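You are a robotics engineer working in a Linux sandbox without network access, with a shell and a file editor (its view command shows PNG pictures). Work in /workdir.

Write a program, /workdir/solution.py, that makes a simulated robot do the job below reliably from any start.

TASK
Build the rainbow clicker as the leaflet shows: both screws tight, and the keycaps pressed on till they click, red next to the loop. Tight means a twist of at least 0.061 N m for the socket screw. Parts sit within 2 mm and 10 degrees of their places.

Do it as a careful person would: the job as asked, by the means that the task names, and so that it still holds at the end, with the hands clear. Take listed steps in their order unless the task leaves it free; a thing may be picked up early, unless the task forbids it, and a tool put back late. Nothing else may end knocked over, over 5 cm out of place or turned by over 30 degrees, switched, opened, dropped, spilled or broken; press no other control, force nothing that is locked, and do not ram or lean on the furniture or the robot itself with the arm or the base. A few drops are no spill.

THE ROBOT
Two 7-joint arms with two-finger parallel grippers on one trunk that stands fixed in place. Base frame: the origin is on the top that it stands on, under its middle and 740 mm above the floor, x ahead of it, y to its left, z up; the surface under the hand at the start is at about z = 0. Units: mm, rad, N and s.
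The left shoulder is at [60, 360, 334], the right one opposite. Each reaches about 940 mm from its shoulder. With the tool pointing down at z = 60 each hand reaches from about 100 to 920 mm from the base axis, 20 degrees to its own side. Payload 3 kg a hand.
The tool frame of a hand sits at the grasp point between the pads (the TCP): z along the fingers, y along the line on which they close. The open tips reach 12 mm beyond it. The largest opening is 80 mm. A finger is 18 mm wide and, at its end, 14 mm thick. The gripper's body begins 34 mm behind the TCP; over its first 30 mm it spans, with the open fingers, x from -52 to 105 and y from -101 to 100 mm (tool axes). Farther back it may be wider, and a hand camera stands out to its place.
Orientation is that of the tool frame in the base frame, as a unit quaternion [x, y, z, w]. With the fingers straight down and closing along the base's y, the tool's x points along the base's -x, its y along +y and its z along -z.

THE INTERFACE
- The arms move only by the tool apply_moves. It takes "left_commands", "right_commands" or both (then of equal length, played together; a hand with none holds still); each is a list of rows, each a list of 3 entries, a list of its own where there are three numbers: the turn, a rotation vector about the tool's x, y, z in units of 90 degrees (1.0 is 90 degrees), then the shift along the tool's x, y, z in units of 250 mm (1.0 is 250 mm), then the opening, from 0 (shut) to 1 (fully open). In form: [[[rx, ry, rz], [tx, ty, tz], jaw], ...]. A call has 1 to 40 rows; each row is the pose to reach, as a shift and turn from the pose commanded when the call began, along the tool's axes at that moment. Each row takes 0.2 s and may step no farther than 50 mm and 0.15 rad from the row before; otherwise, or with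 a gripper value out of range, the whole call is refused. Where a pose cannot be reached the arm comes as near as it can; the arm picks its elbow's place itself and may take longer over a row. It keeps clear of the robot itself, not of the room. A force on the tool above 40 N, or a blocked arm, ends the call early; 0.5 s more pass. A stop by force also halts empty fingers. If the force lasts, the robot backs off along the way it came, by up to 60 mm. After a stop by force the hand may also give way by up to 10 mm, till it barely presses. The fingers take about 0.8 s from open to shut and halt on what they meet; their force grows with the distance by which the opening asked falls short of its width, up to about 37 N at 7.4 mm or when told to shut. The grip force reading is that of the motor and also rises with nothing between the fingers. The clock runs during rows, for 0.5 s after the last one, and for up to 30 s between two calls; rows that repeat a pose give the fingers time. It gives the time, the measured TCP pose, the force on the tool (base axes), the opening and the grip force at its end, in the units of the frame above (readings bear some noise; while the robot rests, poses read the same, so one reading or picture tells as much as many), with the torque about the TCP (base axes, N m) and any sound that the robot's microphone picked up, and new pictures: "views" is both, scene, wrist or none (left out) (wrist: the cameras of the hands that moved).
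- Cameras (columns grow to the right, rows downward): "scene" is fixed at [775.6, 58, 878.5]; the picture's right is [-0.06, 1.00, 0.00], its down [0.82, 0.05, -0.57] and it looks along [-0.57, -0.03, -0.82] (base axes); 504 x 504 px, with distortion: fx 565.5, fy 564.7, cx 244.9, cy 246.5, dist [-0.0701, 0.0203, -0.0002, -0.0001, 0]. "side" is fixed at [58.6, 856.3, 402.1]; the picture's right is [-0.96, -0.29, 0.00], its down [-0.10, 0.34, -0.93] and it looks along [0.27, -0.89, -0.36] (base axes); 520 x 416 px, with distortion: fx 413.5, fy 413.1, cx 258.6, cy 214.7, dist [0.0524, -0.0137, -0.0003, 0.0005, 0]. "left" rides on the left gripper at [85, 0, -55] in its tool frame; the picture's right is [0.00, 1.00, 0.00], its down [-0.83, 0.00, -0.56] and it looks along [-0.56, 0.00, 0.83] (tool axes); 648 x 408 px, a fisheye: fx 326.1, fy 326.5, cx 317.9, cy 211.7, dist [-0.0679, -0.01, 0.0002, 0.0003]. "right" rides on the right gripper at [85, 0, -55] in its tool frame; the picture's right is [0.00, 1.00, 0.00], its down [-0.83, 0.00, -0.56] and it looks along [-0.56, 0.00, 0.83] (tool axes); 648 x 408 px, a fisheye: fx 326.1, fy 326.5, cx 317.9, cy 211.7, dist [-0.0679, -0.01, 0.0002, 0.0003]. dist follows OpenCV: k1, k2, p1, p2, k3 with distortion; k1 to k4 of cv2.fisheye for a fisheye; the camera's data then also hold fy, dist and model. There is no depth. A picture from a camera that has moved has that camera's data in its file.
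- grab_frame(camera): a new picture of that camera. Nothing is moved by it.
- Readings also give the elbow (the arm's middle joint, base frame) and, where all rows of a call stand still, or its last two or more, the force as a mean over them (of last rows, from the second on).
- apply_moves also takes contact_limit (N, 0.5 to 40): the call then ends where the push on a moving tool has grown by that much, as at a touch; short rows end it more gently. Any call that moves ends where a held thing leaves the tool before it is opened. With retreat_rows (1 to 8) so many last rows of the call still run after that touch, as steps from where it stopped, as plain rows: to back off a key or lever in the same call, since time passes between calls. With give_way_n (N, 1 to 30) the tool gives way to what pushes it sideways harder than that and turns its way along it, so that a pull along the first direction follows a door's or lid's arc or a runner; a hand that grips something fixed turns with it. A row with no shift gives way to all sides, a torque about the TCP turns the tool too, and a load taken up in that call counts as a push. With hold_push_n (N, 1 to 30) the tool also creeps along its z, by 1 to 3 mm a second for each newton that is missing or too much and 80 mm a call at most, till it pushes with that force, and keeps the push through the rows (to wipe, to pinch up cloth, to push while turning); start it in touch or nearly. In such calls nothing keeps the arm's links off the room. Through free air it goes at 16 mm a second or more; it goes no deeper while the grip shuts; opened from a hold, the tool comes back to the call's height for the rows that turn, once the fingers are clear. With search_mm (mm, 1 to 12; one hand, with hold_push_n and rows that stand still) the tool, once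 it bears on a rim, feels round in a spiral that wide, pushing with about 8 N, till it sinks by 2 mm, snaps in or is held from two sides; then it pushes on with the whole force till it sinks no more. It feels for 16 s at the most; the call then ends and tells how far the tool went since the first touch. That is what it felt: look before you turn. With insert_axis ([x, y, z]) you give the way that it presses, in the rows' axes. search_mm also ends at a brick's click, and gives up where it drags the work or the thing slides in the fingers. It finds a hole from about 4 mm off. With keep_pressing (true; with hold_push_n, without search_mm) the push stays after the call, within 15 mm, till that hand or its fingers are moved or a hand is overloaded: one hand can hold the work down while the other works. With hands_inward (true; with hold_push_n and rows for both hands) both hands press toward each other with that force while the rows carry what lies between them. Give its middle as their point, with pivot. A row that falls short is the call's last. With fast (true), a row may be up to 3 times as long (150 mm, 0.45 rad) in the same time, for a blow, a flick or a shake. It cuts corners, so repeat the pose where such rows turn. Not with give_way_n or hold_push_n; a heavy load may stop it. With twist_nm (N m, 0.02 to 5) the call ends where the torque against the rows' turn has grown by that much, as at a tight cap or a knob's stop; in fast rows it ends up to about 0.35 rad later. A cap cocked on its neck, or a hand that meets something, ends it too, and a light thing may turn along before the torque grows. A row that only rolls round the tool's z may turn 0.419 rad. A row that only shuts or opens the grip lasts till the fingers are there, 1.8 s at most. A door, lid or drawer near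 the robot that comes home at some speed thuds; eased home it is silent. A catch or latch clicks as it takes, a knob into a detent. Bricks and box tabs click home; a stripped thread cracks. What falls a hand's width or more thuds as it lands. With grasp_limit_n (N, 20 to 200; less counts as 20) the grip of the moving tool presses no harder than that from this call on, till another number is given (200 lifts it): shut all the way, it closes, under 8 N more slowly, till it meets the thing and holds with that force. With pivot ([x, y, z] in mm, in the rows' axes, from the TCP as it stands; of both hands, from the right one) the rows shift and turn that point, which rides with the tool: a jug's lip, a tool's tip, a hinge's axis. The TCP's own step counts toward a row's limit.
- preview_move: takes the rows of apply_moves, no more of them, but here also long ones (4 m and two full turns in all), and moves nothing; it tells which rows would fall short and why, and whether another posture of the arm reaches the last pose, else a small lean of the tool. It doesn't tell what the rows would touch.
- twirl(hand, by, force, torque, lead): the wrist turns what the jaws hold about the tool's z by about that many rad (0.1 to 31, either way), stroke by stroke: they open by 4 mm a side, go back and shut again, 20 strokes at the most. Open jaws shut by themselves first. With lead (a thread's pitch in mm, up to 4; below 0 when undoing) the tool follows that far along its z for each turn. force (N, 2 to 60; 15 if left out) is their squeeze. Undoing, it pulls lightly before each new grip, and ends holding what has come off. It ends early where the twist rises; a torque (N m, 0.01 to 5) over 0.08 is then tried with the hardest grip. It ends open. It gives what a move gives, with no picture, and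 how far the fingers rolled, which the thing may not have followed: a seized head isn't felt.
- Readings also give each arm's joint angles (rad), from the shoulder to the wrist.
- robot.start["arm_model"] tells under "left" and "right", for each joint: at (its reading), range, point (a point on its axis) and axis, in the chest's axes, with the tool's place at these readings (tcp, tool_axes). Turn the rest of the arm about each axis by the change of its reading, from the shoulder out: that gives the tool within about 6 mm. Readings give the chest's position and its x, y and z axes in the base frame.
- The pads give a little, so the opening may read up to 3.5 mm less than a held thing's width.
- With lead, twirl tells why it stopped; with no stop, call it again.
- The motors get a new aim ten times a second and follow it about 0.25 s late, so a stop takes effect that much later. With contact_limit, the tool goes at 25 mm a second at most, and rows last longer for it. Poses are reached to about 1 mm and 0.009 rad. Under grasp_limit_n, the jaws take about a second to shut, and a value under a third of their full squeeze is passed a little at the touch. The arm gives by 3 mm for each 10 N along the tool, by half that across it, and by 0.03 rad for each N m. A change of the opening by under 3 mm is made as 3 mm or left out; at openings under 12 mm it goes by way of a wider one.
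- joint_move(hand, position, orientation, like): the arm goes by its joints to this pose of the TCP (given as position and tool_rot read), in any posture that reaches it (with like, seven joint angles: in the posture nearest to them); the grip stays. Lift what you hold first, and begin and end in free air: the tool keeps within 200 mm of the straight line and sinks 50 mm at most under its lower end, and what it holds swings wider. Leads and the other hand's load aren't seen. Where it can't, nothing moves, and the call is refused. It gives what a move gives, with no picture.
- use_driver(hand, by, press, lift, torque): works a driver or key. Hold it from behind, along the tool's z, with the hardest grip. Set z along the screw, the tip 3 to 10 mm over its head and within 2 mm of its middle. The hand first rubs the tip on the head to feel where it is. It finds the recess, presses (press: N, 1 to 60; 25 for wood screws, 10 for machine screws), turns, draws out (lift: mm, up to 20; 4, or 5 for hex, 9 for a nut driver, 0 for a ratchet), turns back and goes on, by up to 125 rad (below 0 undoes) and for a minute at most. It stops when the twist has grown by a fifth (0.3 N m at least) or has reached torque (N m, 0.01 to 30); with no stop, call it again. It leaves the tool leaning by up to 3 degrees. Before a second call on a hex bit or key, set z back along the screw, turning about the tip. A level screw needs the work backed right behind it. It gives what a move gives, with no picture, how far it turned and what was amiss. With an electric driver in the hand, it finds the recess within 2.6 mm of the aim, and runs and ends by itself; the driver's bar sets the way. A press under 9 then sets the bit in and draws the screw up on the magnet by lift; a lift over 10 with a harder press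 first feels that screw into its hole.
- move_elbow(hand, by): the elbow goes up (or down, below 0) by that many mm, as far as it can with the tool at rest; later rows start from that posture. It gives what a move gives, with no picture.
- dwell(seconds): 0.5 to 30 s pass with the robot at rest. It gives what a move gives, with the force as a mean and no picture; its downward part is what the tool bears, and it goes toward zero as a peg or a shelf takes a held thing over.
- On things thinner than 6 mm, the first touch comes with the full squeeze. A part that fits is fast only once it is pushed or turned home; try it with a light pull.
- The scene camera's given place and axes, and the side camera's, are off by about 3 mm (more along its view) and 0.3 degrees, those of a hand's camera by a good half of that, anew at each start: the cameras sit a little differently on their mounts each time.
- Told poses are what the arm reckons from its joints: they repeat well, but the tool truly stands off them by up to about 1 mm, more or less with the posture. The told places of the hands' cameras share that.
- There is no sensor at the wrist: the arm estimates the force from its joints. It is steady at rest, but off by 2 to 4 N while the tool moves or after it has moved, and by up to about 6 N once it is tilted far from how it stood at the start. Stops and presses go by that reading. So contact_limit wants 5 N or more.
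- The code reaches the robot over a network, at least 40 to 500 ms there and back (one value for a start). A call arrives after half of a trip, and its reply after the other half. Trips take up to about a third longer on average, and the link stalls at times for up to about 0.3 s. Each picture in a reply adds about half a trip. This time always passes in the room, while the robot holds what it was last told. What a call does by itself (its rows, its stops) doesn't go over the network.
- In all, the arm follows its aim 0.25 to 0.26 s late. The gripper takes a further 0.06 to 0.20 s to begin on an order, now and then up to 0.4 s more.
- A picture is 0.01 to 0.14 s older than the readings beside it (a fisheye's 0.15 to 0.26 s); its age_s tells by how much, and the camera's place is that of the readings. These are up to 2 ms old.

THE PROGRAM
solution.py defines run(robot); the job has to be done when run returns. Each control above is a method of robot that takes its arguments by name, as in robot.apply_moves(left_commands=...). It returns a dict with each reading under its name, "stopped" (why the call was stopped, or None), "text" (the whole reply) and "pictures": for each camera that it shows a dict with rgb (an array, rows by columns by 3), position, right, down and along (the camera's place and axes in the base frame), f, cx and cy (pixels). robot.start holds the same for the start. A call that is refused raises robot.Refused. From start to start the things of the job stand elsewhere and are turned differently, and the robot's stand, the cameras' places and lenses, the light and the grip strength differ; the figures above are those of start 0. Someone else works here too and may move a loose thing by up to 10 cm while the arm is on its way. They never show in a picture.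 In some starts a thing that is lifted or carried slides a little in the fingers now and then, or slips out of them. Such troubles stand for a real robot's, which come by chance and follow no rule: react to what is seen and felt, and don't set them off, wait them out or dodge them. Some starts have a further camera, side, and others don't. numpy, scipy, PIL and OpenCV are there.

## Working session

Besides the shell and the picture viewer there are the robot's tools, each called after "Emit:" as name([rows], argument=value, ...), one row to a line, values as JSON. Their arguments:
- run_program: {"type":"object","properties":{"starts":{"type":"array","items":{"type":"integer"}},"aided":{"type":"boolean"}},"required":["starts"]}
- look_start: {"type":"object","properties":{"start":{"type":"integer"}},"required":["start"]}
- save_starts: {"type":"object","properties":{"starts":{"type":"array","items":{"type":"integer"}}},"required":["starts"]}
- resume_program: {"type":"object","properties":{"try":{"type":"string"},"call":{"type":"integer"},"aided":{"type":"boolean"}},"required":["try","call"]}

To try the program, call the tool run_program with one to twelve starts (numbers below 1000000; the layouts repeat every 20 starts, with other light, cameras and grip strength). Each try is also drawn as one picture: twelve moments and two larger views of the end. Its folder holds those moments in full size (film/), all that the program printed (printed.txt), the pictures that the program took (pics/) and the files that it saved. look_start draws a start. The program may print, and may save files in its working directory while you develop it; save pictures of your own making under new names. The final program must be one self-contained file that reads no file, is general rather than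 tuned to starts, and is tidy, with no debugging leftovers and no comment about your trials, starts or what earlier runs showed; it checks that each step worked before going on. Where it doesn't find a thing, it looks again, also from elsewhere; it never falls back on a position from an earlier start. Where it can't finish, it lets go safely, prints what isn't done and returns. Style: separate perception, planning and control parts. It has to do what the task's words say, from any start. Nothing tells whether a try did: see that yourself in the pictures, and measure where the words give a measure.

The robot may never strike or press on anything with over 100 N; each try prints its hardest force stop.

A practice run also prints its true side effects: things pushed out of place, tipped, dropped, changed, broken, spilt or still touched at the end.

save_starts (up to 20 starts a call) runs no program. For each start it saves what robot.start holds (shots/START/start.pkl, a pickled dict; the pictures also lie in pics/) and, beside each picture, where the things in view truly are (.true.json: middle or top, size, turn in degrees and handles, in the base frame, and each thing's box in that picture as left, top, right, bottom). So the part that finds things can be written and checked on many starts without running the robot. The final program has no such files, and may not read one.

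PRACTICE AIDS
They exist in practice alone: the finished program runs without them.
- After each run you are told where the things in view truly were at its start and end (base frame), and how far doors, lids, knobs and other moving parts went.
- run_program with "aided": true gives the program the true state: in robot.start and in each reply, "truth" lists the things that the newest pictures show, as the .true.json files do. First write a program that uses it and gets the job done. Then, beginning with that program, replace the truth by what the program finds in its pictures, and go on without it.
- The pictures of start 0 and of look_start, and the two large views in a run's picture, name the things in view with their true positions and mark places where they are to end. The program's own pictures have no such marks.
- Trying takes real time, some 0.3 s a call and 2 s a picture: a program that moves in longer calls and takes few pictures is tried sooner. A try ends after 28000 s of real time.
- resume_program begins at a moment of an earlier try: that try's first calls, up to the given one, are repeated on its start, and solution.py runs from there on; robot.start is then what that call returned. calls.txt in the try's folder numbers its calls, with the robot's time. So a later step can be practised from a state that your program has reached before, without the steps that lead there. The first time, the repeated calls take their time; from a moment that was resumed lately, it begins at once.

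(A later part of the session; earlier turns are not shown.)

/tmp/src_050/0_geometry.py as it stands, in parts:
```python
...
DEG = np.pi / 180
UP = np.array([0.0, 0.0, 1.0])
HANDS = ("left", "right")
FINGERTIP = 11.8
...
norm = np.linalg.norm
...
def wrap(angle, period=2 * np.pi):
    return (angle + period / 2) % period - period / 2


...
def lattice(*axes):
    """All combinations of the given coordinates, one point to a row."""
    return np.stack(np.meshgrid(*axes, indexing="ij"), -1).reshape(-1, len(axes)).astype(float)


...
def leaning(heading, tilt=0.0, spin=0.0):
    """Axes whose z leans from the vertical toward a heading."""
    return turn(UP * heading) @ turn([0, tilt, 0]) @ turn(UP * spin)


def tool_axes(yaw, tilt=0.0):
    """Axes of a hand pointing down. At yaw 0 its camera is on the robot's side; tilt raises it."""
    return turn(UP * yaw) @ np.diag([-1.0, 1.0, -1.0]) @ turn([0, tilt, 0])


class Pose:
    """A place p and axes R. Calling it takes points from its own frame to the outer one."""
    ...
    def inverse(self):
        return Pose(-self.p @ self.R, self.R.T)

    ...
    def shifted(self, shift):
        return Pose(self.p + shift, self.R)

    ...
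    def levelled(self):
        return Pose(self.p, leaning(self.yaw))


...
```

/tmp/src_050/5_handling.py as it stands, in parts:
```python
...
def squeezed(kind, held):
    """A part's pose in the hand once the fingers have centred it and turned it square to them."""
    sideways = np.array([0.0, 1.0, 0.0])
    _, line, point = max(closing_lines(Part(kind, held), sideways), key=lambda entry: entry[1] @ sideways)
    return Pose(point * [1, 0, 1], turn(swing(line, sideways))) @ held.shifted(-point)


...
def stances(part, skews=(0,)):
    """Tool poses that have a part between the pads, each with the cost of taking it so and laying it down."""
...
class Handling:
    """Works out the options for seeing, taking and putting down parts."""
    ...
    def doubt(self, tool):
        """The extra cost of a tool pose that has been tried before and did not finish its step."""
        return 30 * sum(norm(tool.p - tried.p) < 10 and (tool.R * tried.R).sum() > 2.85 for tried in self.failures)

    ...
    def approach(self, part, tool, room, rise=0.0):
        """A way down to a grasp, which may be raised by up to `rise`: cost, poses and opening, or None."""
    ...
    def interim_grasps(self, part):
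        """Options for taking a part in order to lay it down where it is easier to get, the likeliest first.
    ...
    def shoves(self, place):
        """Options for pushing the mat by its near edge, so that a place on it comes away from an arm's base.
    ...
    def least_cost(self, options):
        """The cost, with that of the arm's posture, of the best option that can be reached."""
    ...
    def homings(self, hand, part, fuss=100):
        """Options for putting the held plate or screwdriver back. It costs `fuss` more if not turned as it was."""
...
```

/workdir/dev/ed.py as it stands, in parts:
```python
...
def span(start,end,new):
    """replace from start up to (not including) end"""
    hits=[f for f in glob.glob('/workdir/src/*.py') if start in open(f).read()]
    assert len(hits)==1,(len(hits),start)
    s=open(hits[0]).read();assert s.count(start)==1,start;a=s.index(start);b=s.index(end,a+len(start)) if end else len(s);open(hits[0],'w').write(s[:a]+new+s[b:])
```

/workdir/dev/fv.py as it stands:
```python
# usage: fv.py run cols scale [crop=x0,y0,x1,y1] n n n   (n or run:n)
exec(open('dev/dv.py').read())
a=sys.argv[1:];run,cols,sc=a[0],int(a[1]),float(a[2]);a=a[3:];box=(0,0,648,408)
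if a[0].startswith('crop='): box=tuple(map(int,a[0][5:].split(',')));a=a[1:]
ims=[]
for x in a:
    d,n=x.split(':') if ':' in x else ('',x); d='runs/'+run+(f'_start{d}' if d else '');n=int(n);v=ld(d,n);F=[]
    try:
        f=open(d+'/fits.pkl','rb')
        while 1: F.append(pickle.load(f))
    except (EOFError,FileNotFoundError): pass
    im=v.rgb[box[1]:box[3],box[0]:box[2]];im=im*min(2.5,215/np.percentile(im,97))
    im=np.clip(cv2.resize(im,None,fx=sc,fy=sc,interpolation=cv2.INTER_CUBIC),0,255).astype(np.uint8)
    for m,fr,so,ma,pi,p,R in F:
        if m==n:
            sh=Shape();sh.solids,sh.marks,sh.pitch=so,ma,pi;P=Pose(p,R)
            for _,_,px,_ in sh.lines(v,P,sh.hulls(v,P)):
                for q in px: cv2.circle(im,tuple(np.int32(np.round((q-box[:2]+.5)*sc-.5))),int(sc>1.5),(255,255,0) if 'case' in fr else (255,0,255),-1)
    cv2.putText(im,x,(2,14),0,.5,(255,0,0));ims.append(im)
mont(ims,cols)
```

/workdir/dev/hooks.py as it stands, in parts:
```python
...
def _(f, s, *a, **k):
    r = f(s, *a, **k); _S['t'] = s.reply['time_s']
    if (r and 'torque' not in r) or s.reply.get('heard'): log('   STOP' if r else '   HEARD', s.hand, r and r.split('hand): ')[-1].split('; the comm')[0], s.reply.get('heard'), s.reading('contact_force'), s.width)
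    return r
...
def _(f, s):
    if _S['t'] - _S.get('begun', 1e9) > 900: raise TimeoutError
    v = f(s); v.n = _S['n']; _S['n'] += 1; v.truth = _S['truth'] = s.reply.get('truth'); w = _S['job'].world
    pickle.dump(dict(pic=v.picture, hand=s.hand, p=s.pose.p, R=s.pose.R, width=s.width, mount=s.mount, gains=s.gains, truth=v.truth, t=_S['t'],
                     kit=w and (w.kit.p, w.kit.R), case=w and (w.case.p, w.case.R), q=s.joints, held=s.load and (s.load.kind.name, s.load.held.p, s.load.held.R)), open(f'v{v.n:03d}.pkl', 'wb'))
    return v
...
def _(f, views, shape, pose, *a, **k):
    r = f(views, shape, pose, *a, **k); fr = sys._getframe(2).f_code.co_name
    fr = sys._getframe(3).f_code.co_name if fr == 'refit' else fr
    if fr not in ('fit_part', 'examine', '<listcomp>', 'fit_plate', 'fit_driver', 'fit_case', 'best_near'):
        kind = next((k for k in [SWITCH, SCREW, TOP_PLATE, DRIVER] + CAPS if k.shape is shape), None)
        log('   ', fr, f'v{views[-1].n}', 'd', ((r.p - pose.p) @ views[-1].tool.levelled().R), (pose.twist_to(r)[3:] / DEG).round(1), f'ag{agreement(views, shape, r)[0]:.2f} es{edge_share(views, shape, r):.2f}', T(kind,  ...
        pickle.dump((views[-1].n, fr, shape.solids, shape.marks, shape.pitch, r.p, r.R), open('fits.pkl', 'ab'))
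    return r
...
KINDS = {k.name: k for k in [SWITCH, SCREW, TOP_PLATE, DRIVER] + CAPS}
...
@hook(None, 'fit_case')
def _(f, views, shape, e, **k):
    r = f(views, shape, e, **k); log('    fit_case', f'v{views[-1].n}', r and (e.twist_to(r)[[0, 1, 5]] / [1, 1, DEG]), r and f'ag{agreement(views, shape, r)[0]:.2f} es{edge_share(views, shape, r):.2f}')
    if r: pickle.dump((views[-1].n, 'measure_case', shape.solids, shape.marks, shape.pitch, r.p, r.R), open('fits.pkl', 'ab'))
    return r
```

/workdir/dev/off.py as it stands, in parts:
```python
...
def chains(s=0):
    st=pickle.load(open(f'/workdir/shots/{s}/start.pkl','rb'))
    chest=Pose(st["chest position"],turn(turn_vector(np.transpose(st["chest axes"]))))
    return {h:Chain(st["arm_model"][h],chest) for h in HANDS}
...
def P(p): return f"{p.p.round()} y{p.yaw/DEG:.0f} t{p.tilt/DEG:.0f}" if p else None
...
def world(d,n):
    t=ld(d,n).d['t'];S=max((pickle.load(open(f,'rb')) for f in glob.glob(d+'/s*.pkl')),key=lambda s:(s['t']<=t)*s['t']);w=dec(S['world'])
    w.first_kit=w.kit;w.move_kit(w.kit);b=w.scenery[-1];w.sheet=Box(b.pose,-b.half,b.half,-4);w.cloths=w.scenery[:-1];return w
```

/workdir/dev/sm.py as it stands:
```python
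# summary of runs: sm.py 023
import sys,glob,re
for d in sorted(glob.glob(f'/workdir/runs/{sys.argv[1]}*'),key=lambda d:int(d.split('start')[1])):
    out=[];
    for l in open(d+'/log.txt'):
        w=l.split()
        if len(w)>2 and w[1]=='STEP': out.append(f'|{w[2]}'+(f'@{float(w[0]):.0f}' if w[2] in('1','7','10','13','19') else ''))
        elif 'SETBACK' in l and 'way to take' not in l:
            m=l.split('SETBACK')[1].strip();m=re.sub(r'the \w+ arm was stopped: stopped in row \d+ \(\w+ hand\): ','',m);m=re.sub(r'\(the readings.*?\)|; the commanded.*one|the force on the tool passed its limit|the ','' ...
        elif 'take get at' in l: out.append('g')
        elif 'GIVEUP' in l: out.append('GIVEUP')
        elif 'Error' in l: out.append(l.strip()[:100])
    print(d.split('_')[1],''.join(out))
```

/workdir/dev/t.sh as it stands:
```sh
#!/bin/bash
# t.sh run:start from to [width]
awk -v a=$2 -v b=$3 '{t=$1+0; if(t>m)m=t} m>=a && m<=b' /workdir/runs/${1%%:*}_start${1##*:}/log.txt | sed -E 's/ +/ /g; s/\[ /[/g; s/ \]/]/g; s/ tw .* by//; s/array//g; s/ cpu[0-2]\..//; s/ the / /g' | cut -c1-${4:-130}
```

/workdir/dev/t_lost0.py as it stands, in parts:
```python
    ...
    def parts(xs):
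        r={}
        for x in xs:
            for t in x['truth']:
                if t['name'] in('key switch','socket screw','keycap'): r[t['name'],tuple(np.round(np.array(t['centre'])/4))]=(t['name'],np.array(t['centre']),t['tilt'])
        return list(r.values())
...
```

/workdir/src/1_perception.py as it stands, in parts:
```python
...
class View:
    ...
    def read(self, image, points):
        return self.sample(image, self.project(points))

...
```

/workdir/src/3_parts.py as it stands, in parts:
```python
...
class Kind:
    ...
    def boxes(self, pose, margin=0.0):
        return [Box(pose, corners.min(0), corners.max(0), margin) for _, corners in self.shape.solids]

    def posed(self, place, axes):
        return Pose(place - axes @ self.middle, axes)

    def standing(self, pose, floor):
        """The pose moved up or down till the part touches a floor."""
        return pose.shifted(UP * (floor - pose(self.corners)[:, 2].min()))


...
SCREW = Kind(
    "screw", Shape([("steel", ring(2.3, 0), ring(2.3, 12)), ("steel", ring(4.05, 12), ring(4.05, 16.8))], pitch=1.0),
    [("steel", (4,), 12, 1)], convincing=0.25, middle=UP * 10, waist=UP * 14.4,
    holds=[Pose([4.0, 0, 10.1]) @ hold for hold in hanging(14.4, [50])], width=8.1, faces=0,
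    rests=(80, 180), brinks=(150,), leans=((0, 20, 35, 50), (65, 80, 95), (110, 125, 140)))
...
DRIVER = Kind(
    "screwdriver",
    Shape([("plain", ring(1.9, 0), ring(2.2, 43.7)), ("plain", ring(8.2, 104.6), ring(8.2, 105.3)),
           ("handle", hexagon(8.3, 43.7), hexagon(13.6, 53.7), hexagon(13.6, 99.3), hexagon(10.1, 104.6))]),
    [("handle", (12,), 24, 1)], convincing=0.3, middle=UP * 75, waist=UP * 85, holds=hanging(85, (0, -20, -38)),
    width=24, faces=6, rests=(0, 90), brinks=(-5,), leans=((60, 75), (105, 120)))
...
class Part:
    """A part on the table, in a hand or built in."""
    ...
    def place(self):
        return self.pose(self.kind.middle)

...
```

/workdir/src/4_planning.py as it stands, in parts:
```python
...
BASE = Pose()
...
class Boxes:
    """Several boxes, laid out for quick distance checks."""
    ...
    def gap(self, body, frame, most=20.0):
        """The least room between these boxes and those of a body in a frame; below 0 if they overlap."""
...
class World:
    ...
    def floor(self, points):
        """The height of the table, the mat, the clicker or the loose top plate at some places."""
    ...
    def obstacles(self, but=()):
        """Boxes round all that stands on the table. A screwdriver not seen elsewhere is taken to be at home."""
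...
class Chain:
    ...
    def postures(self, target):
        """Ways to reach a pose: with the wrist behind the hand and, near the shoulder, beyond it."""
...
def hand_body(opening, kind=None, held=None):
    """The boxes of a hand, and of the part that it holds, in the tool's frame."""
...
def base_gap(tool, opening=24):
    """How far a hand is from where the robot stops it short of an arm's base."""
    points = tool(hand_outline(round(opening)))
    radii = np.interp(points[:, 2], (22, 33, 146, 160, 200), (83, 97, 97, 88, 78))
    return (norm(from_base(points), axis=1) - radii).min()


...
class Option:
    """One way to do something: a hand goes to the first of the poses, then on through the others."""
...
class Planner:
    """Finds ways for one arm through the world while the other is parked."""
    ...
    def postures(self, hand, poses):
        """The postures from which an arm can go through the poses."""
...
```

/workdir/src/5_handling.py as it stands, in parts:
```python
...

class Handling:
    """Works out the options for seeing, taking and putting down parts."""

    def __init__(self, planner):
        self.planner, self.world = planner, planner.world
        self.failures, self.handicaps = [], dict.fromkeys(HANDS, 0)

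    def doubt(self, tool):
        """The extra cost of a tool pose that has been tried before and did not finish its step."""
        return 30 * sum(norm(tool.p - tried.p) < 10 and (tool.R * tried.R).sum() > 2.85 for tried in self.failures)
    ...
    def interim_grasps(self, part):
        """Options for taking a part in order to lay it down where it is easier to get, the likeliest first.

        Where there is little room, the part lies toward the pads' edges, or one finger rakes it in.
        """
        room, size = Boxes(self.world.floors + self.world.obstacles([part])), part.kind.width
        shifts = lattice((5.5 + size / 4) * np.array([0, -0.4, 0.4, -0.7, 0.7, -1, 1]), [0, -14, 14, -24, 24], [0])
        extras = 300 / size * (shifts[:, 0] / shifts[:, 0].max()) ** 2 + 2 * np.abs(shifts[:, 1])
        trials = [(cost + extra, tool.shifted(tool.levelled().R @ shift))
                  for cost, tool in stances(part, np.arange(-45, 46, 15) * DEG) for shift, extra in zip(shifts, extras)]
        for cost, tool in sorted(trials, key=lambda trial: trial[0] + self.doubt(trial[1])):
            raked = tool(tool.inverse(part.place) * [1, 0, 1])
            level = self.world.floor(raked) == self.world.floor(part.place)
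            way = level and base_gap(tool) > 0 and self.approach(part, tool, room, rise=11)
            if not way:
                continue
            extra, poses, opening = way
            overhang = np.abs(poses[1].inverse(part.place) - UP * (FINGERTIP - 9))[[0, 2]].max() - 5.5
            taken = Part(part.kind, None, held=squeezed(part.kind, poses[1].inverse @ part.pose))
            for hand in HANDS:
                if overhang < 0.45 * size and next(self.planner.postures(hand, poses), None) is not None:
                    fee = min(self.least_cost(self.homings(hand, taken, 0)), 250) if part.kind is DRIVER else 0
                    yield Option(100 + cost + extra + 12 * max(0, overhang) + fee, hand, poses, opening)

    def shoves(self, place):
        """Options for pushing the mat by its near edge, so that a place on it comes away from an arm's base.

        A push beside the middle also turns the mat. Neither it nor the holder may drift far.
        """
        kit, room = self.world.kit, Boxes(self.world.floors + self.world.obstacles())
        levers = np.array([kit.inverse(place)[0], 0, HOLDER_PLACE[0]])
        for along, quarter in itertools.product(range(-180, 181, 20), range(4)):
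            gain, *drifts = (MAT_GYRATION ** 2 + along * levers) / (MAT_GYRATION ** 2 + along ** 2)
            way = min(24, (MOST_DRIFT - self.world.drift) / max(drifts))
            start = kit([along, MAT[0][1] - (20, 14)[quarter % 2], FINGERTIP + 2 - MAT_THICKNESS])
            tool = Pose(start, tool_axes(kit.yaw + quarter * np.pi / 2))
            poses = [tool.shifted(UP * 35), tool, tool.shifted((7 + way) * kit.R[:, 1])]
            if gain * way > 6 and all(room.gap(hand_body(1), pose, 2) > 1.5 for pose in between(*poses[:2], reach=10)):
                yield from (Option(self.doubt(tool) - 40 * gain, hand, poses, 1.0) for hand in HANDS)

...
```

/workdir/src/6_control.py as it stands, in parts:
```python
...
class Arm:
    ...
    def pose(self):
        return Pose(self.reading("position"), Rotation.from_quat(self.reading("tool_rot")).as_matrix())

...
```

```bash
cd /workdir && python dev/sm.py 051 | cut -c1-500; grep -A14 -m1 GIVEUP runs/051_start112/log.txt | tail -4 | cut -c1-200;  grep -B3 -m1 "^[A-Za-z]*Error" runs/051_start112/log.txt; for s in 123 141 146 149 150; do echo == $s; grep -E "screw_lean|FORCED|straighten" runs/051_start$s/log.txt | cut -c1-130 | sed 's/  */ /g' | head -12; done
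```

```text
start112 |0|0ggGIVEUPTypeError: _() takes 4 positional arguments but 5 were given|1@296GIVEUPTypeError: _() takes 4 positional arguments but 5 were given|2GIVEUPTypeError: _() takes 4 positional arguments but 5 were givenTypeError: _() takes 4 positional arguments but 5 were given
start123 |0|0|1@101|2g|3g|4|5|6|7@850
start141 |0|0|1@109|2g[screw does not sit in its place v39]g[held thing left tool v55]g|3g[screw is no longer where it was v138]g+g+GIVEUP|4|5GIVEUPValueError: not enough values to unpack (expected 1, got 0)|6|7@1645
start146 |0|0|1@108|2g[screw does not sit in its place v37]|3[found no way to get at screw v63]+++[cannot get at screw v63]++++++++++[cannot find screw v179]GIVEUP|4|5GIVEUPValueError: not enough values to unpack (expected 1, got 0)|6|7@1560
start149 |0|0|1@110|2g|3g|4[key misses screw v56]+[screw does not stand in its hole v65]g[missed screw v92]g+[found no way to get at screw v110]+++[cannot get at screw v110]g+GIVEUP|5[key misses screw v172]|6|7@1648
start150 |0|0|1@94|2g|3|4|5|6|7@713
    self.find_case_again()
    ~~~~~~~~~~~~~~~~~~~~^^
  File "solution.py", line 2196, in find_case_again
    case = views and fit_case(views, shape, self.world.case, span)
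  File "solution.py", line 2803, in <lambda>
    w = lambda *a, **k: f(g, *a, **k)
                        ~^^^^^^^^^^^^
TypeError: _() takes 4 positional arguments but 5 were given
== 123
 252.7 FORCED lean [ 0. -0.26 0. ]
 256.0 screw_lean v33 d [-0.17 0.11 -0.08] [-0. 0. -0.] ag0.64 es0.62 
 256.0 screw_lean [33] [-1.47 0.7 -0. ] TRUE [-0.3 -0.9 -0.2] y128.0 t0
 262.3 screw_lean v35 d [-0.13 0.03 -0.07] [0. 0. 0.] ag0.53 es0.64 
 262.3 screw_lean [34, 35] [-0.13 -0.54 0. ] TRUE [-0.2 -0.7 -0.2] y128.0 t0
 381.8 FORCED lean [ 0. -0.29 0. ]
 385.1 screw_lean v45 d [-0.04 -0.12 -0.03] [ 0. -0. 0.] ag0.55 es0.60 
 385.1 screw_lean [45] [-4.5 -0.88 0. ] TRUE [-2.5 -0.2 0.7] y20.0 t19
 402.1 screw_lean v47 d [ 0.03 -0. 0.27] [ 0. -0. -0.] ag0.54 es0.74 
 402.1 screw_lean [46, 47] [-3.98 -0.97 0. ] TRUE [-2.2 -0.4 0.7] y20.0 t19
 415.9 take straighten the screw left c-59 [ 295.19 -190.63 45.15] y95.6 t180.0 [ 0.5 0.7 0.7 2. -0.7 0.7 0.1] cpu0.7
 439.9 screw_lean v49 d [-0. 0.14 0.19] [ 0. -0. 0.] ag0.66 es0.84 
== 141
 289.0 FORCED lean [-0.12 0. -0.14]
 293.5 screw_lean v36 d [-0.18 -0.09 -0.06] [ 0. -0. -0.] ag0.33 es0.30 
 293.5 screw_lean [36] None TRUE [-0. 16.4 -5.5] y94.0 t80
 297.9 screw_lean v37 d [ 0.15 0.18 -0.03] [ 0. -0. -0.] ag0.19 es0.21 
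 297.9 screw_lean [37] None TRUE [-0. 16.4 -5.5] y94.0 t80
 301.4 screw_lean v38 d [-0.38 0.24 -0.01] [ 0. -0. 0.] ag0.27 es0.23 
 301.4 screw_lean [38] None TRUE [-0. 16.4 -5.5] y94.0 t80
 307.2 screw_lean v39 d [-0.09 -0.13 -0.01] [0. 0. 0.] ag0.25 es0.21 
 307.2 screw_lean [39] None TRUE [-0. 16.4 -5.5] y94.0 t80
 311.5 screw_lean v40 d [ 0.03 -0.02 -0.01] [ 0. 0. -0.] ag0.40 es0.18 
 311.5 screw_lean [40] None TRUE [-0. 16.4 -5.5] y94.0 t80
 315.7 screw_lean v41 d [ 0.11 -0.02 -0.03] [ 0. -0. -0.] ag0.15 es0.17 
== 146
 298.2 FORCED lean [ 0. -0.25 0. ]
 301.9 screw_lean v34 d [-0.06 0.24 -0.01] [-0. 0. 0.] ag0.37 es0.19 
 301.9 screw_lean [34] None TRUE [-28.1 -16.2 -21.3] y-35.0 t80
 306.6 screw_lean v35 d [ 0.11 0.1 -0.02] [-0. 0. -0.] ag0.30 es0.15 
 306.6 screw_lean [35] None TRUE [-28.1 -16.2 -21.3] y-35.0 t80
 310.8 screw_lean v36 d [ 0.14 0.07 -0.02] [-0. -0. -0.] ag0.18 es0.25 
 310.8 screw_lean [36] None TRUE [-28.1 -16.2 -21.3] y-35.0 t80
 318.3 screw_lean v37 d [ 0.19 -0.29 -0.02] [ 0. 0. -0.] ag0.28 es0.23 
 318.3 screw_lean [37] None TRUE [-28.1 -16.2 -21.3] y-35.0 t80
 322.5 screw_lean v38 d [-0.05 0.19 -0. ] [-0. 0. -0.] ag0.34 es0.13 
 322.5 screw_lean [38] None TRUE [-28.1 -16.2 -21.3] y-35.0 t80
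 329.0 screw_lean v39 d [ 0.24 0.16 -0.02] [ 0. -0. -0.] ag0.18 es0.21 
== 149
 272.4 FORCED lean [-0.12 0. -0.14]
 276.5 screw_lean v33 d [ 0.24 -0.12 -0. ] [ 0. -0. 0.] ag0.48 es0.60 
 276.5 screw_lean [33] [-4.85 -3.78 -0. ] TRUE [-1.2 -0.4 0.4] y-95.0 t24
 284.1 screw_lean v35 d [0.2 0.01 0.01] [-0. -0. 0.] ag0.43 es0.52 
 284.1 screw_lean [34, 35] [-3.8 -3.49 0. ] TRUE [-0.3 -1.1 0.4] y-95.0 t24
 293.7 take straighten the screw right c-44 [253.31 117.08 42.54] y-90.3 t180.0 [ 0.5 0.5 0.6 2.3 -0.6 0.5 0.1] cpu0.1
 314.9 screw_lean v37 d [ 0.05 0.18 -0.22] [-0. 0. 0.] ag0.60 es0.76 
 314.9 screw_lean [36, 37] [ 1.82 -4.45 0. ] TRUE [ 1.5 -1.5 1.4] y-110.0 t22
 319.6 take straighten the screw right c-46 [251.52 117.5 42.53] y0.3 t180.0 [ 0.9 0.4 0.2 2.3 -0.2 0.4 -1.8] cpu0.0
 348.7 screw_lean v39 d [ 0.05 -0.12 -0.03] [-0. 0. 0.] ag0.51 es0.65 
 348.7 screw_lean [38, 39] [ 0.42 0.4 -0. ] TRUE [1.2 0.3 1.4] y-103.0 t0
 441.7 FORCED lean [-0.13 0. -0.16]
== 150
 285.0 FORCED lean [0.1 0. 0.12]
 288.1 screw_lean v37 d [-0.22 0.13 0. ] [ 0. -0. -0.] ag0.52 es0.79 
 288.1 screw_lean [37] [ 0.23 -0.62 -0. ] TRUE [-1.3 0. -0.2] y-77.0 t0
 296.7 screw_lean v39 d [ 0.06 -0.04 -0.26] [ 0. -0. 0.] ag0.59 es0.80 
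 296.7 screw_lean [38, 39] [-0.51 -0.07 0. ] TRUE [-1.1 0.3 -0.2] y-77.0 t0
 352.6 FORCED lean [ 0. -0.25 0. ]
 356.2 screw_lean v45 d [0.15 0.36 0.01] [ 0. -0. 0.] ag0.64 es0.81 
 356.2 screw_lean [45] [-3.69 1.16 0. ] TRUE [-2.1 1. -0.2] y42.0 t16
 364.7 screw_lean v47 d [ 0.24 0.03 -0.26] [ 0. -0. 0.] ag0.48 es0.56 
 364.7 screw_lean [46, 47] [-2.97 2.26 -0. ] TRUE [-0.9 0.9 -0.2] y42.0 t16
 366.7 take straighten the screw left c-45 [251.92 -61.88 48.05] y-86.3 t180.0 [ 0.6 0.3 0.4 2.5 -0.4 0.4 -3.2] cpu0.0
 384.6 screw_lean v49 d [-0.21 -0.03 -0.06] [-0. 0. -0.] ag0.54 es0.70 
```

```bash
cd /workdir && sed -i "s/def _(f, views, shape, e, \*\*k):\n    r = f(views, shape, e, \*\*k)/X/" dev/hooks.py && python - <<'E'
s=open('/workdir/dev/hooks.py').read()
s=s.replace("def _(f, views, shape, e, **k):\n    r = f(views, shape, e, **k)","def _(f, views, shape, e, *a):\n    r = f(views, shape, e, *a)").replace("'fit_case', 'best_near')","'fit_case', 'best_near', 'screw_lean')")
open('/workdir/dev/hooks.py','w').write(s)
E
grep -E "fit screw|SETBACK|get at|grip|lay the" runs/051_start141/log.txt | sed 's/  */ /g' | cut -c1-150 | sed -n 8,60p; echo; grep -E "fit screw" runs/051_start146/log.txt | sed 's/  */ /g' | cut -c1-150 | sed -n 3,10p; grep -E "fit screw" runs/051_start149/log.txt | sed 's/  */ /g' | cut -c1-150 | sed -n 5,20p; python dev/fv.py 051 2 1.0 146:62 141:138 149:109 149:92
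```

```text
 219.3 take lay the screw down right c13 [347.21 -18.82 12.48] y120.0 t180.0 [-1. -0.9 2. 2.4 1.4 0.8 1. ] cpu1.1
 243.1 fit screw [31, 32, 33] [340.4 -6.56 1.7 ] y-60.2 t80.0 s0.50 True TRUE [-0.5 -0.3 -1.2] y63.0 t80
 268.1 grip 7.2 [-1. -1.5 0.7] 24.7
 307.2 SETBACK the screw does not sit in its place v39
 338.0 fit screw [44, 45, 46] [255.97 95.09 25.2 ] y-107.8 t80.0 s0.20 True TRUE [-1.4 10.8 -8.7] y94.0 t80
 346.4 fit screw [44, 45, 46, 47] [249.99 80.34 25.2 ] y62.8 t80.0 s0.18 True TRUE [-1.8 10.3 -8.7] y94.0 t80
 361.9 SETBACK found no way to take the screw v50
 366.0 take get at the screw left c152 [402.86 127.92 11.99] y-29.4 t180.0 [-0.4 0.5 0.8 2.6 -1. 0.4 -2.3] cpu0.1
 374.6 grip 7.1 [-0.3 -1.7 1.9] 23.4
 381.7 take lay the screw down left c12 [345. -13.94 12.24] y90.0 t180.0 [ 0.3 0.5 0.5 2.4 -0.6 0.4 -0.2] cpu1.0
 401.0 fit screw [52, 53, 54] [346.13 -5.98 1.7 ] y-95.2 t80.0 s0.57 True TRUE [-0.4 0.2 -1.2] y28.0 t80
 418.2 grip 7.2 [-1.7 -0.4 0.6] 24.1
 424.9 SETBACK the left arm was stopped: stopped in row 22 (left hand): the held thing left the tool; the commanded pose is now the measured one v55
 425.9 grip 0.0 [-2.5 -0.5 -0.4] 18.5
 442.3 fit screw [56, 57, 58] [287.01 30.09 1.7 ] y-44.1 t80.0 s0.46 True TRUE [ 0. -0.3 -1.2] y-137.0 t80
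 442.3 SETBACK found no way to take the screw v58
 447.1 take get at the screw left c152 [294.57 21.69 11.99] y-29.1 t180.0 [ 0.3 0.4 0.5 2.6 -0.8 0.3 -2.1] cpu0.0
 455.4 grip 7.2 [-2.2 -1.1 1.8] 23.7
 459.6 take lay the screw down left c13 [345.83 -16.44 12.24] y-60.0 t180.0 [ 0.2 0.5 0.6 2.4 -0.8 0.4 -2.7] cpu1.0
 481.7 fit screw [60, 61, 62] [339.53 -7.58 1.7 ] y-56.9 t80.0 s0.47 True TRUE [-0.1 -0.5 -1.2] y-149.0 t80
 492.4 grip 7.2 [-1.4 -1.7 1.8] 23.8
 536.0 fit screw [68, 69, 70] [141.6 261.87 -6.3 ] y4.8 t80.0 s0.19 True TRUE [ 102.2 -164.6 22.8] y93.0 t81
 540.7 fit screw [68, 69, 70, 71] [157.47 277.69 -6.3 ] y-92.4 t80.0 s0.15 True TRUE [ 94.9 -171.4 22.8] y93.0 t81
 569.8 fit screw [75, 76, 77] [387.79 335.27 -6.3 ] y151.3 t80.0 s0.02 True TRUE [-128.5 -241.2 22.8] y93.0 t81
 586.7 fit screw [78, 79, 80] [428.08 252.37 1.7 ] y-29.3 t80.0 s-0.06 True TRUE [-183.3 -150.3 14.8] y93.0 t81
 601.8 fit screw [81, 82, 83] [414.14 478.67 -6.3 ] y166.0 t80.0 s-0.01 True TRUE [-154.1 -382.7 22.8] y93.0 t81
 617.0 fit screw [84, 85, 86] [478.09 497.04 0.18] y-55.4 t95.6 s0.16 False TRUE [-228.2 -407.1 18.6] y93.0 t81
 623.2 fit screw [84, 85, 86, 87] [476.49 514.7 11.09] y151.5 t142.6 s0.19 False TRUE [-228.7 -413.8 13.6] y93.0 t81
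 701.7 fit screw [102, 103, 104] [448.9 479.18 -6.3 ] y148.6 t80.0 s-0.09 True TRUE [-189.8 -385.5 22.8] y93.0 t81
 718.0 fit screw [105, 106, 107] [241.02 47.59 25.2 ] y0.0 t80.0 s0.22 True TRUE [ 2.7 34.4 -2.7] y-28.0 t0
 724.0 fit screw [105, 106, 107, 108] [252.72 44.18 25.2 ] y75.0 t80.0 s0.15 True TRUE [-2.9 29.8 -2.7] y-28.0 t0
 736.7 fit screw [109, 110, 111] [265.92 93.8 0.55] y168.6 t19.3 s0.15 False TRUE [-11.4 3.1 9.5] y93.0 t81
 744.9 fit screw [109, 110, 111, 112] [248.46 96.05 19.27] y6.7 t71.0 s0.22 False TRUE [-4.4 2. -4. ] y93.0 t81
 761.2 fit screw [113, 114, 115] [252.34 -81.45 25.2 ] y164.3 t80.0 s0.15 True TRUE [ 7.6 161.2 -2.7] y-28.0 t0
 771.4 fit screw [113, 114, 115, 116] [251.31 -69.22 25.2 ] y-120.3 t80.0 s0.11 True TRUE [ 4.9 158.4 -2.7] y-28.0 t0
 816.7 fit screw [125, 126, 127] [ 229.4 -108.66 25.2 ] y20.0 t80.0 s0.00 True TRUE [ 14.8 187.8 -2.7] y-28.0 t0
 890.7 fit screw [134, 135, 136] [ 312.58 -377.04 -2.66] y-108.3 t59.4 s0.42 False TRUE [-60.4 466.3 22.4] y-28.0 t0
 896.6 fit screw [134, 135, 136, 137] [ 314.1 -393.84 -2.01] y109.2 t80.4 s0.35 False TRUE [-60.2 467.8 24.6] y-28.0 t0
 896.6 SETBACK found no way to take the screw v137
 940.4 take get at the screw right c236 [ 308.82 -383.33 10.65] y-16.8 t165.0 [-0.7 0.2 0.4 2.8 -2.6 0.2 -0.5] cpu33.4
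 941.4 SETBACK the screw is no longer where it was v138
 976.5 fit screw [139, 140, 141] [ 312.31 -393.33 -6.3 ] y105.4 t80.0 s0.29 True TRUE [-58.1 467.3 28.8] y-28.0 t0
 983.1 fit screw [139, 140, 141, 142] [ 307.89 -373.83 -6.3 ] y-94.6 t80.0 s0.32 True TRUE [-55.2 464.1 28.8] y-28.0 t0
 983.1 SETBACK found no way to take the screw v142
1056.1 take get at the screw right c255 [ 301.85 -383.23 7.13] y-4.6 t180.0 [-0. 0.3 -0.3 2.7 -2.3 -0.1 -1.1] cpu31.0
1057.0 SETBACK the screw is no longer where it was v143
1085.5 fit screw [144, 145, 146] [515.33 276.06 -2.48] y88.6 t81.8 s0.07 False TRUE [-265.4 -186.1 19.3] y93.0 t81
1105.3 fit screw [147, 148, 149] [ 511.82 -483.63 6.74] y-42.2 t125.2 s-0.05 False TRUE [-254.9 560.8 22.1] y-28.0 t0
1127.1 fit screw [150, 151, 152] [429.54 341.67 -6.3 ] y102.2 t80.0 s0.15 True TRUE [-175.8 -251.8 22.8] y93.0 t81
1131.7 fit screw [150, 151, 152, 153] [414.76 361.99 -6.3 ] y-26.9 t80.0 s0.05 True TRUE [-170.1 -260.2 22.8] y93.0 t81
1162.1 fit screw [154, 155, 156] [ 312.96 -389.63 10.2 ] y-69.6 t137.1 s0.37 False TRUE [-59.9 466. 20. ] y-28.0 t0
1168.2 fit screw [154, 155, 156, 157] [ 313.18 -389.7 10.37] y-66.0 t137.2 s0.32 False TRUE [-60. 466.1 19.8] y-28.0 t0
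1183.3 fit screw [158, 159, 160] [ 305.54 -423.51 -6.3 ] y89.4 t80.0 s0.29 True TRUE [-53.6 497.2 28.8] y-28.0 t0

 246.9 fit screw [28, 29, 30, 31] [355.71 68.64 6.45] y-60.2 t80.0 s0.36 True TRUE [ 0.2 -0.5 -0.9] y63.0 t80
 357.1 fit screw [42, 43, 44] [207.93 80.2 44.49] y178.9 t180.0 s0.08 True TRUE [-26.9 -18.2 -29.1] y-35.0 t80
 371.8 fit screw [45, 46, 47] [335.98 145.97 6.45] y46.9 t80.0 s0.47 True TRUE [-0.6 -0. -0.9] y-76.0 t80
 435.4 fit screw [53, 54, 55] [182.5 -77.53 29.95] y-8.9 t80.0 s0.19 True TRUE [ -8.7 139.8 -24.4] y-37.0 t80
 443.1 fit screw [53, 54, 55, 56] [198.89 -86.79 29.95] y151.8 t80.0 s0.16 True TRUE [ -9.6 143.9 -24.4] y-37.0 t80
 459.7 fit screw [57, 58, 59] [188.57 67.3 6.45] y-137.4 t80.0 s0.49 True TRUE [-0.5 -0.7 -0.9] y-37.0 t80
 474.8 fit screw [60, 61, 62] [210.04 39.95 29.95] y75.6 t80.0 s0.16 True TRUE [-2.1 30. -3.4] y-137.0 t0
 481.2 fit screw [60, 61, 62, 63] [204.3 41.5 29.95] y71.9 t80.0 s0.13 True TRUE [ 3.1 28.6 -3.4] y-137.0 t0
 696.9 fit screw [66, 67, 68] [262.55 124.55 29.16] y-40.7 t124.8 s0.26 False TRUE [-13.8 -10.6 3.6] y-99.0 t21
 704.1 fit screw [66, 67, 68, 69] [242.8 116.17 20.5 ] y90.2 t20.6 s0.27 False TRUE [ 1.4 -0.1 -0.4] y-99.0 t21
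 720.3 fit screw [70, 71, 72] [314.45 230.25 4.79] y-11.9 t80.0 s0.18 True TRUE [ -78.5 -109.5 21.7] y-99.0 t21
 730.7 fit screw [70, 71, 72, 73] [313.78 230.3 4.79] y-12.1 t80.0 s0.19 True TRUE [ -77.9 -109.6 21.7] y-99.0 t21
 762.6 fit screw [77, 78, 79] [314.93 275.16 4.79] y-10.9 t80.0 s0.20 True TRUE [ -79.1 -154.6 21.7] y-99.0 t21
 772.8 fit screw [77, 78, 79, 80] [314.79 275.25 4.79] y-11.6 t80.0 s0.17 True TRUE [ -78.9 -154.6 21.7] y-99.0 t21
 785.6 fit screw [81, 82, 83] [202.39 227.03 4.79] y60.6 t80.0 s0.37 True TRUE [ 37.5 -115.2 21.7] y-99.0 t21
 815.2 fit screw [88, 89, 90] [199.2 262.19 -7.7 ] y22.6 t37.7 s0.32 False TRUE [ 39.8 -144.4 29. ] y-99.0 t21
 834.7 fit screw [88, 89, 90, 91] [207.98 242.82 4.79] y-90.4 t80.0 s0.32 True TRUE [ 36.1 -115.6 21.7] y-99.0 t21
 885.5 fit screw [93, 94, 95] [210.5 231.15 14.68] y-80.4 t135.9 s0.35 False TRUE [ 35. -117.8 19.4] y-99.0 t21
 891.4 fit screw [93, 94, 95, 96] [202.45 227.56 4.79] y73.0 t80.0 s0.34 True TRUE [ 39.1 -116.5 21.7] y-99.0 t21
 913.7 fit screw [99, 100, 101] [207.87 242.17 4.79] y-91.4 t80.0 s0.36 True TRUE [ 36.3 -114.9 21.7] y-99.0 t21
 948.1 fit screw [103, 104, 105] [244.14 115.83 20.46] y106.8 t22.9 s0.30 False TRUE [ 0.8 0. -0.2] y-99.0 t21
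 954.1 fit screw [103, 104, 105, 106] [258.2 130.97 3.05] y140.8 t17.9 s0.36 False TRUE [-12.1 -13.5 17. ] y-99.0 t21
 966.6 fit screw [107, 108, 109] [214.82 133.89 3.57] y-179.7 t23.1 s0.28 False TRUE [ 32.5 -14.9 16.7] y-99.0 t21
 981.1 fit screw [107, 108, 109, 110] [204.88 132.45 2.99] y17.2 t20.6 s0.27 False TRUE [ 36.3 -14.4 17.1] y-99.0 t21
```

View /workdir/pics/a.png

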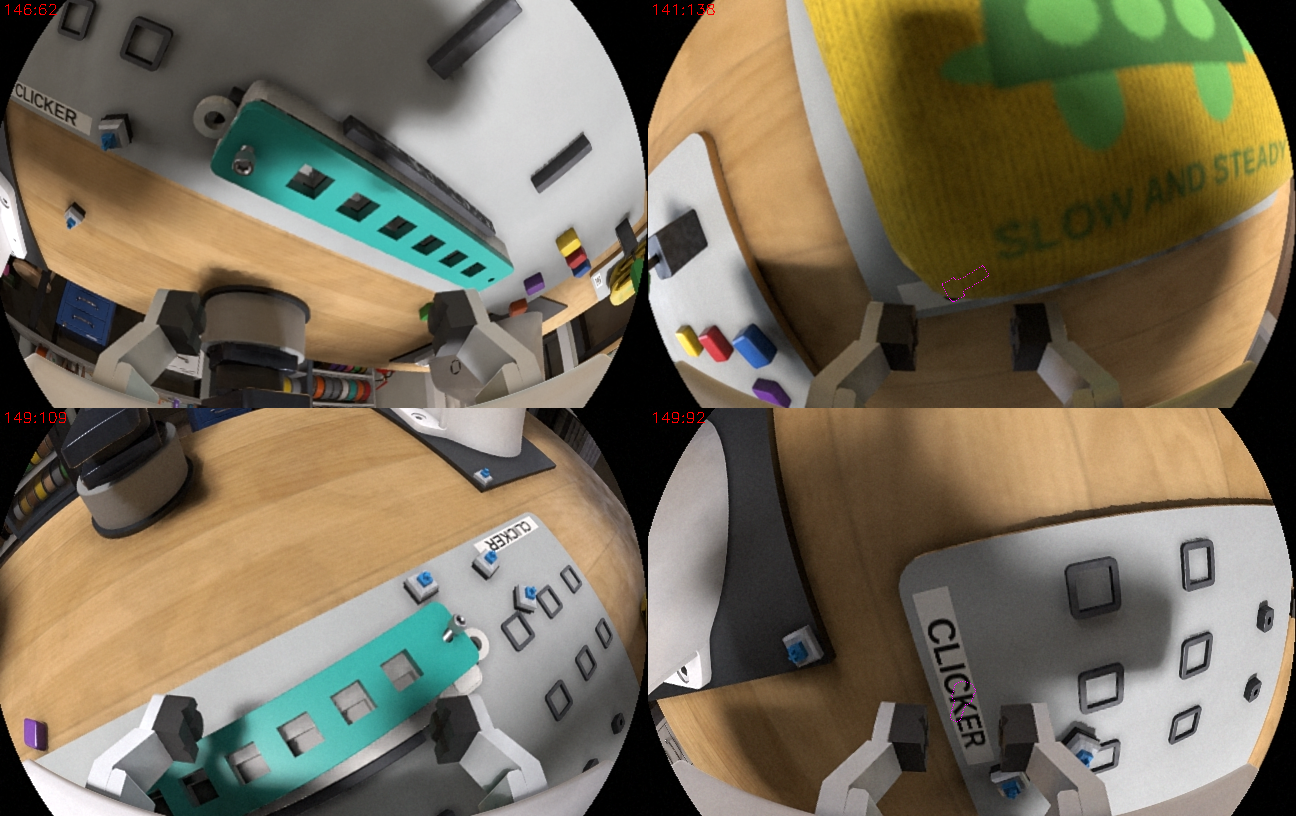

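```bash
cd /workdir && dev/t.sh 051:146 455 600 170 | head -24; cat > /tmp/t.py <<'E'
exec(open('/workdir/dev/off.py').read())
d='/workdir/runs/051_start146'
w=world(d,59);H=Handling(Planner(chains(6),w))
print([(p.kind.name,p.place.round(),p.measured,bool(p.seat)) for p in w.parts if norm(p.place-[182,61,7])<80])
w.parts=[p for p in w.parts if not(p.kind is SCREW and not p.seat)]
p=Part(SCREW,Pose([188.57,67.3,6.45],leaning(-137.4*DEG,80*DEG)),1,True,True);w.parts.append(p)
t=time.time()
for o in itertools.islice(H.interim_grasps(p),12): print(o.hand,round(o.cost),P(o.poses[1]),o.opening)
print(time.time()-t)
E
python /tmp/t.py
```

```text
 455.4 take see screw left c11 [233.87 63.18 63.18] y-120.0 t180.0 [-0.9 -0.3 2.2 2.8 1. 0.3 1.4]
 458.7 take see screw left c45 [204.9 23.36 63.18] y180.0 t180.0 [-1. -0.3 2.3 2.8 0.8 0.3 0.6]
 459.7 fit screw [57, 58, 59] [188.57 67.3 6.45] y-137.4 t80.0 s0.49 True TRUE [-0.5 -0.7 -0.9] y-37.0 t80
 459.7 SETBACK found no way to take screw v59
 463.1 take see screw left c0 [253.72 48.36 69.32] y180.0 t150.0 [-1.4 -0.3 2.3 2.5 0.9 0.9 0.2]
 469.7 take see screw left c25 [245.33 75.26 89.99] y-60.0 t165.0 [-1.4 -0.1 2.4 2.7 0.1 0.6 -3.2]
 473.8 take see screw left c29 [204.5 45.81 89.99] y30.0 t165.0 [-1.2 -0. 2.4 2.8 0.9 0.4 -2.3]
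 474.8 fit screw [60, 61, 62] [210.04 39.95 29.95] y75.6 t80.0 s0.16 True TRUE [-2.1 30. -3.4] y-137.0 t0
 480.3 take see screw left c35 [228.9 3.36 86.69] y180.0 t180.0 [-0.8 -0.3 2.1 2.7 0.8 0.4 0.6]
 481.2 fit screw [60, 61, 62, 63] [204.3 41.5 29.95] y71.9 t80.0 s0.13 True TRUE [3.1 28.6 -3.4] y-137.0 t0
 481.2 SETBACK found no way to take screw v63
 481.2 SETBACK found no way to get at screw v63
 481.2 SETBACK found no way to get at screw v63
 481.2 SETBACK found no way to get at screw v63
 481.2 SETBACK found no way to get at screw v63
 481.2 SETBACK cannot get at screw v63
 523.7 take see screw left c1 [198.1 31.58 56.13] y120.0 t165.0 [-0.8 -0.5 2.1 2.6 0.8 0.7 -0.5]
 528.8 take see screw left c5 [230.29 55.46 63.19] y-120.0 t180.0 [-0.5 -0.7 1.9 2.7 1.4 0.7 1.2]
 529.7 elbow [-0.52 -0.68 1.89 2.73 1.36 0.66 1.18] [-1.04 -0.24 2.3 2.81 0.81 0.25 1.52]
 533.8 take see screw left c42 [201.32 15.64 63.19] y180.0 t180.0 [-1.2 -0.2 2.5 2.8 0.6 0.2 0.8]
 534.8 SETBACK found no way to take screw v66
 534.8 SETBACK found no way to get at screw v66
 534.8 SETBACK found no way to get at screw v66
 534.8 SETBACK found no way to get at screw v66
[('screw', array([210.,  78.,  30.]), True, True), ('screw', array([209.,  48.,  32.]), False, False)]
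68.11722159385681
```

```bash
cd /workdir && python - <<'E'
s=open('/tmp/t.py').read().split("t=time.time()")[0]
exec(s)
print(w.kit.inverse(p.pose([[0,0,0],[0,0,10],[0,0,14.4]])),w.case.inverse(p.place))
obs=w.floors+w.obstacles([p]);room=Boxes(obs)
for yaw in (90,270):
  for v in (-33,-35,-37,-39):
    tool=Pose(w.kit([w.kit.inverse(p.place)[0],v,13]),tool_axes(w.kit.yaw+yaw*DEG))
    g=[round(Boxes([b]).gap(hand_body(26),tool,4),1) for b in obs]
    print(yaw,v,[(w.kit.inverse(b.pose.p).round(),x) for b,x in zip(obs,g) if x<0.7],bool(H.approach(p,tool,room,11)),tool.inverse(p.place),[len(list(H.planner.postures(h,[tool.shifted(UP*25),tool]))) for h in HANDS])
print(sorted({round(wrap(t.yaw-w.kit.yaw,np.pi)/DEG) for c,t in stances(p,np.arange(-45,46,15)*DEG) if t.tilt>3.1}))
E
```

```text
[('screw', array([210.,  78.,  30.]), True, True), ('screw', array([209.,  48.,  32.]), False, False)]
[[-80.54 -18.97   2.27]
 [-73.08 -25.4    4.  ]
 [-69.8  -28.23   4.77]] [-73.1  -26.78 -12.  ]
90 -33 [(array([0., 0., 4.]), np.float64(-1.5))] True [-7.6 -0.   9. ] [4, 1]
90 -35 [(array([0., 0., 4.]), np.float64(0.5))] True [-9.6  0.   9. ] [4, 1]
90 -37 [] True [-11.6  -0.    9. ] [4, 1]
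90 -39 [] True [-13.6  -0.    9. ] [4, 1]
270 -33 [(array([0., 0., 4.]), np.float64(-1.5))] True [7.6 0.  9. ] [5, 1]
270 -35 [(array([0., 0., 4.]), np.float64(0.5))] True [9.6 0.  9. ] [5, 1]
270 -37 [] True [11.6  0.   9. ] [5, 1]
270 -39 [] True [13.6  0.   9. ] [5, 1]
[-86, -71, -56, -41, -26, -11, 4, 19, 34, 49, 64, 79]
```

```bash
cd /workdir && python - <<'E'
import sys; sys.path.insert(0,'dev'); from ed import *
span('''        for cost, tool in sorted(trials, key=lambda trial: trial[0] + self.doubt''','''    def shoves(self''','''        for cost, tool in sorted(trials, key=lambda trial: trial[0] + self.doubt(trial[1])):
            raked = tool(tool.inverse(part.place) * [1, 0, 1])
            likely = overhang(part, tool) < 0.45 * size and self.world.floor(raked) == floor and base_gap(tool) > 0
            way = likely and self.approach(part, tool, room, rise=11)
            if not way or overhang(part, way[1][1]) > 0.45 * size:
                continue
            extra, poses, opening = way
            taken = Part(part.kind, None, held=squeezed(part.kind, poses[1].inverse @ part.pose))
            for hand in HANDS:
                if next(self.planner.postures(hand, poses), None) is not None:
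                    fee = min(self.least_cost(self.homings(hand, taken, 0)), 250) if part.kind is DRIVER else 0
                    yield Option(100 + cost + extra + 12 * overhang(part, poses[1]) + fee, hand, poses, opening)

''')
rep('''        shifts = lattice((5.5 + size / 4) * np.array([0, -0.4, 0.4, -0.7, 0.7, -1, 1]), [0, -14, 14, -24, 24], [0])''','''        floor, rim = self.world.floor(part.place), max(8.5, 5.5 + size / 4)
        shifts = lattice(rim * np.array([0, -0.4, 0.4, -0.7, 0.7, -1, 1]), [0, -14, 14, -24, 24], [0])''')
rep("extras = 300 / size * (shifts[:, 0] / shifts[:, 0].max()) ** 2","extras = 300 / size * (shifts[:, 0] / rim) ** 2")
rep('''class Handling:
''','''def overhang(part, tool):
    """How far a part's middle, or its waist if that is nearer, lies off the firm middle of the pads."""
    offsets = tool.inverse(part.pose([part.kind.middle, part.kind.waist])) - UP * (FINGERTIP - 9)
    return max(0.0, np.abs(offsets[:, [0, 2]]).max(1).min() - 5.5)


class Handling:
''')
E
cat > /tmp/t2.py <<'E'
s=open('/tmp/t.py').read().split("t=time.time()")[0]
exec(s)
rng=np.random.default_rng(int(sys.argv[1]));kind=KINDS[sys.argv[2]];n=0
while n<14:
    if n or kind is not SCREW:
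        w.parts.remove(p);at=w.kit([rng.uniform(-125,-50),rng.choice([-1,1])*rng.uniform(12,36),0])
        p=Part(kind,kind.standing(kind.posed(at,leaning(rng.uniform(0,6.28),rng.choice(kind.rests[:3 if kind.faces else 1])*DEG)),w.kit.p[2]),1,True,True);w.parts.append(p)
        if not -1<Boxes(w.obstacles([p])).gap(Boxes(kind.boxes(BASE)),p.pose)<2: continue
    n+=1;t=time.time();o=next(H.interim_grasps(p),None)
    print(kind.name,w.kit.inverse(p.pose([[0,0,0],kind.waist]))[:,:2].round().tolist(),round(p.pose.tilt/DEG),o and round(o.cost),round(time.time()-t),flush=True)
E
timeout 550 python /tmp/t2.py 1 screw > /tmp/o1 & timeout 550 python /tmp/t2.py 2 switch > /tmp/o2; wait; cat /tmp/o1 /tmp/o2
```

```text
[('screw', array([210.,  78.,  30.]), True, True), ('screw', array([209.,  48.,  32.]), False, False)]
screw [[-81.0, -19.0], [-70.0, -28.0]] 80 None 66
screw [[-54.0, -33.0], [-68.0, -30.0]] 80 221 4
screw [[-60.0, 43.0], [-61.0, 29.0]] 80 155 2
screw [[-78.0, 22.0], [-77.0, 36.0]] 80 121 1
screw [[-65.0, 38.0], [-52.0, 31.0]] 80 247 8
screw [[-54.0, -36.0], [-67.0, -30.0]] 80 212 5
screw [[-93.0, -18.0], [-98.0, -32.0]] 80 115 0
screw [[-98.0, 23.0], [-109.0, 31.0]] 80 157 0
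screw [[-108.0, -14.0], [-121.0, -21.0]] 80 139 1
screw [[-102.0, -36.0], [-101.0, -22.0]] 80 155 2
screw [[-111.0, -23.0], [-123.0, -15.0]] 80 200 3
screw [[-101.0, -20.0], [-105.0, -34.0]] 80 115 0
screw [[-73.0, -20.0], [-83.0, -30.0]] 80 173 4
screw [[-106.0, 13.0], [-118.0, 21.0]] 80 168 1
[('screw', array([210.,  78.,  30.]), True, True), ('screw', array([209.,  48.,  32.]), False, False)]
switch [[-96.0, -30.0], [-103.0, -26.0]] 100 328 9
switch [[-65.0, -35.0], [-65.0, -35.0]] 0 148 3
switch [[-72.0, -29.0], [-66.0, -34.0]] 100 244 3
switch [[-110.0, -23.0], [-110.0, -23.0]] 0 218 2
switch [[-99.0, 29.0], [-91.0, 27.0]] 100 365 12
switch [[-58.0, 36.0], [-65.0, 34.0]] 123 353 5
switch [[-122.0, 27.0], [-122.0, 20.0]] 123 278 1
switch [[-102.0, -30.0], [-102.0, -30.0]] 0 146 1
switch [[-103.0, -23.0], [-97.0, -29.0]] 100 233 3
switch [[-68.0, 27.0], [-74.0, 28.0]] 123 368 8
switch [[-57.0, 38.0], [-64.0, 34.0]] 100 357 17
switch [[-95.0, -32.0], [-101.0, -28.0]] 100 338 11
switch [[-117.0, -21.0], [-123.0, -18.0]] 123 282 2
switch [[-77.0, -27.0], [-84.0, -26.0]] 123 357 5
```

```bash
cd /workdir && python - <<'E'
import sys; sys.path.insert(0,'dev'); from ed import *
rep('''        trials = [(cost + extra, tool.shifted(tool.levelled().R @ shift))
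                  for cost, tool in stances(part, np.arange(-45, 46, 15) * DEG) for shift, extra in zip(shifts, extras)]''','''        skews = np.r_[np.arange(-45, 46, 15) * DEG, wrap(self.world.kit.yaw - part.pose.yaw, np.pi / 2)]
        trials = [(cost + extra, tool.shifted(tool.levelled().R @ shift))
                  for cost, tool in stances(part, skews) for shift, extra in zip(shifts, extras)]''')
E
python /tmp/t.py
```

```text
[('screw', array([210.,  78.,  30.]), True, True), ('screw', array([209.,  48.,  32.]), False, False)]
left 309 [173.  63.  21.] y172 t164 23.724240850187527
right 309 [173.  63.  21.] y172 t164 23.724240850187527
left 309 [173.  63.  21.] y-8 t164 23.724240850187527
right 309 [173.  63.  21.] y-8 t164 23.724240850187527
left 293 [173.  62.  20.] y173 t165 29.922152264194324
right 293 [173.  62.  20.] y173 t165 29.922152264194324
left 293 [173.  62.  20.] y-7 t165 29.922152264194352
right 293 [173.  62.  20.] y-7 t165 29.922152264194352
left 321 [175.  76.  20.] y173 t165 55.43738185873275
right 321 [175.  76.  20.] y173 t165 55.43738185873275
left 321 [171.  48.  20.] y173 t165 57.922152264194324
right 321 [171.  48.  20.] y173 t165 57.922152264194324
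65.5569703578949
```

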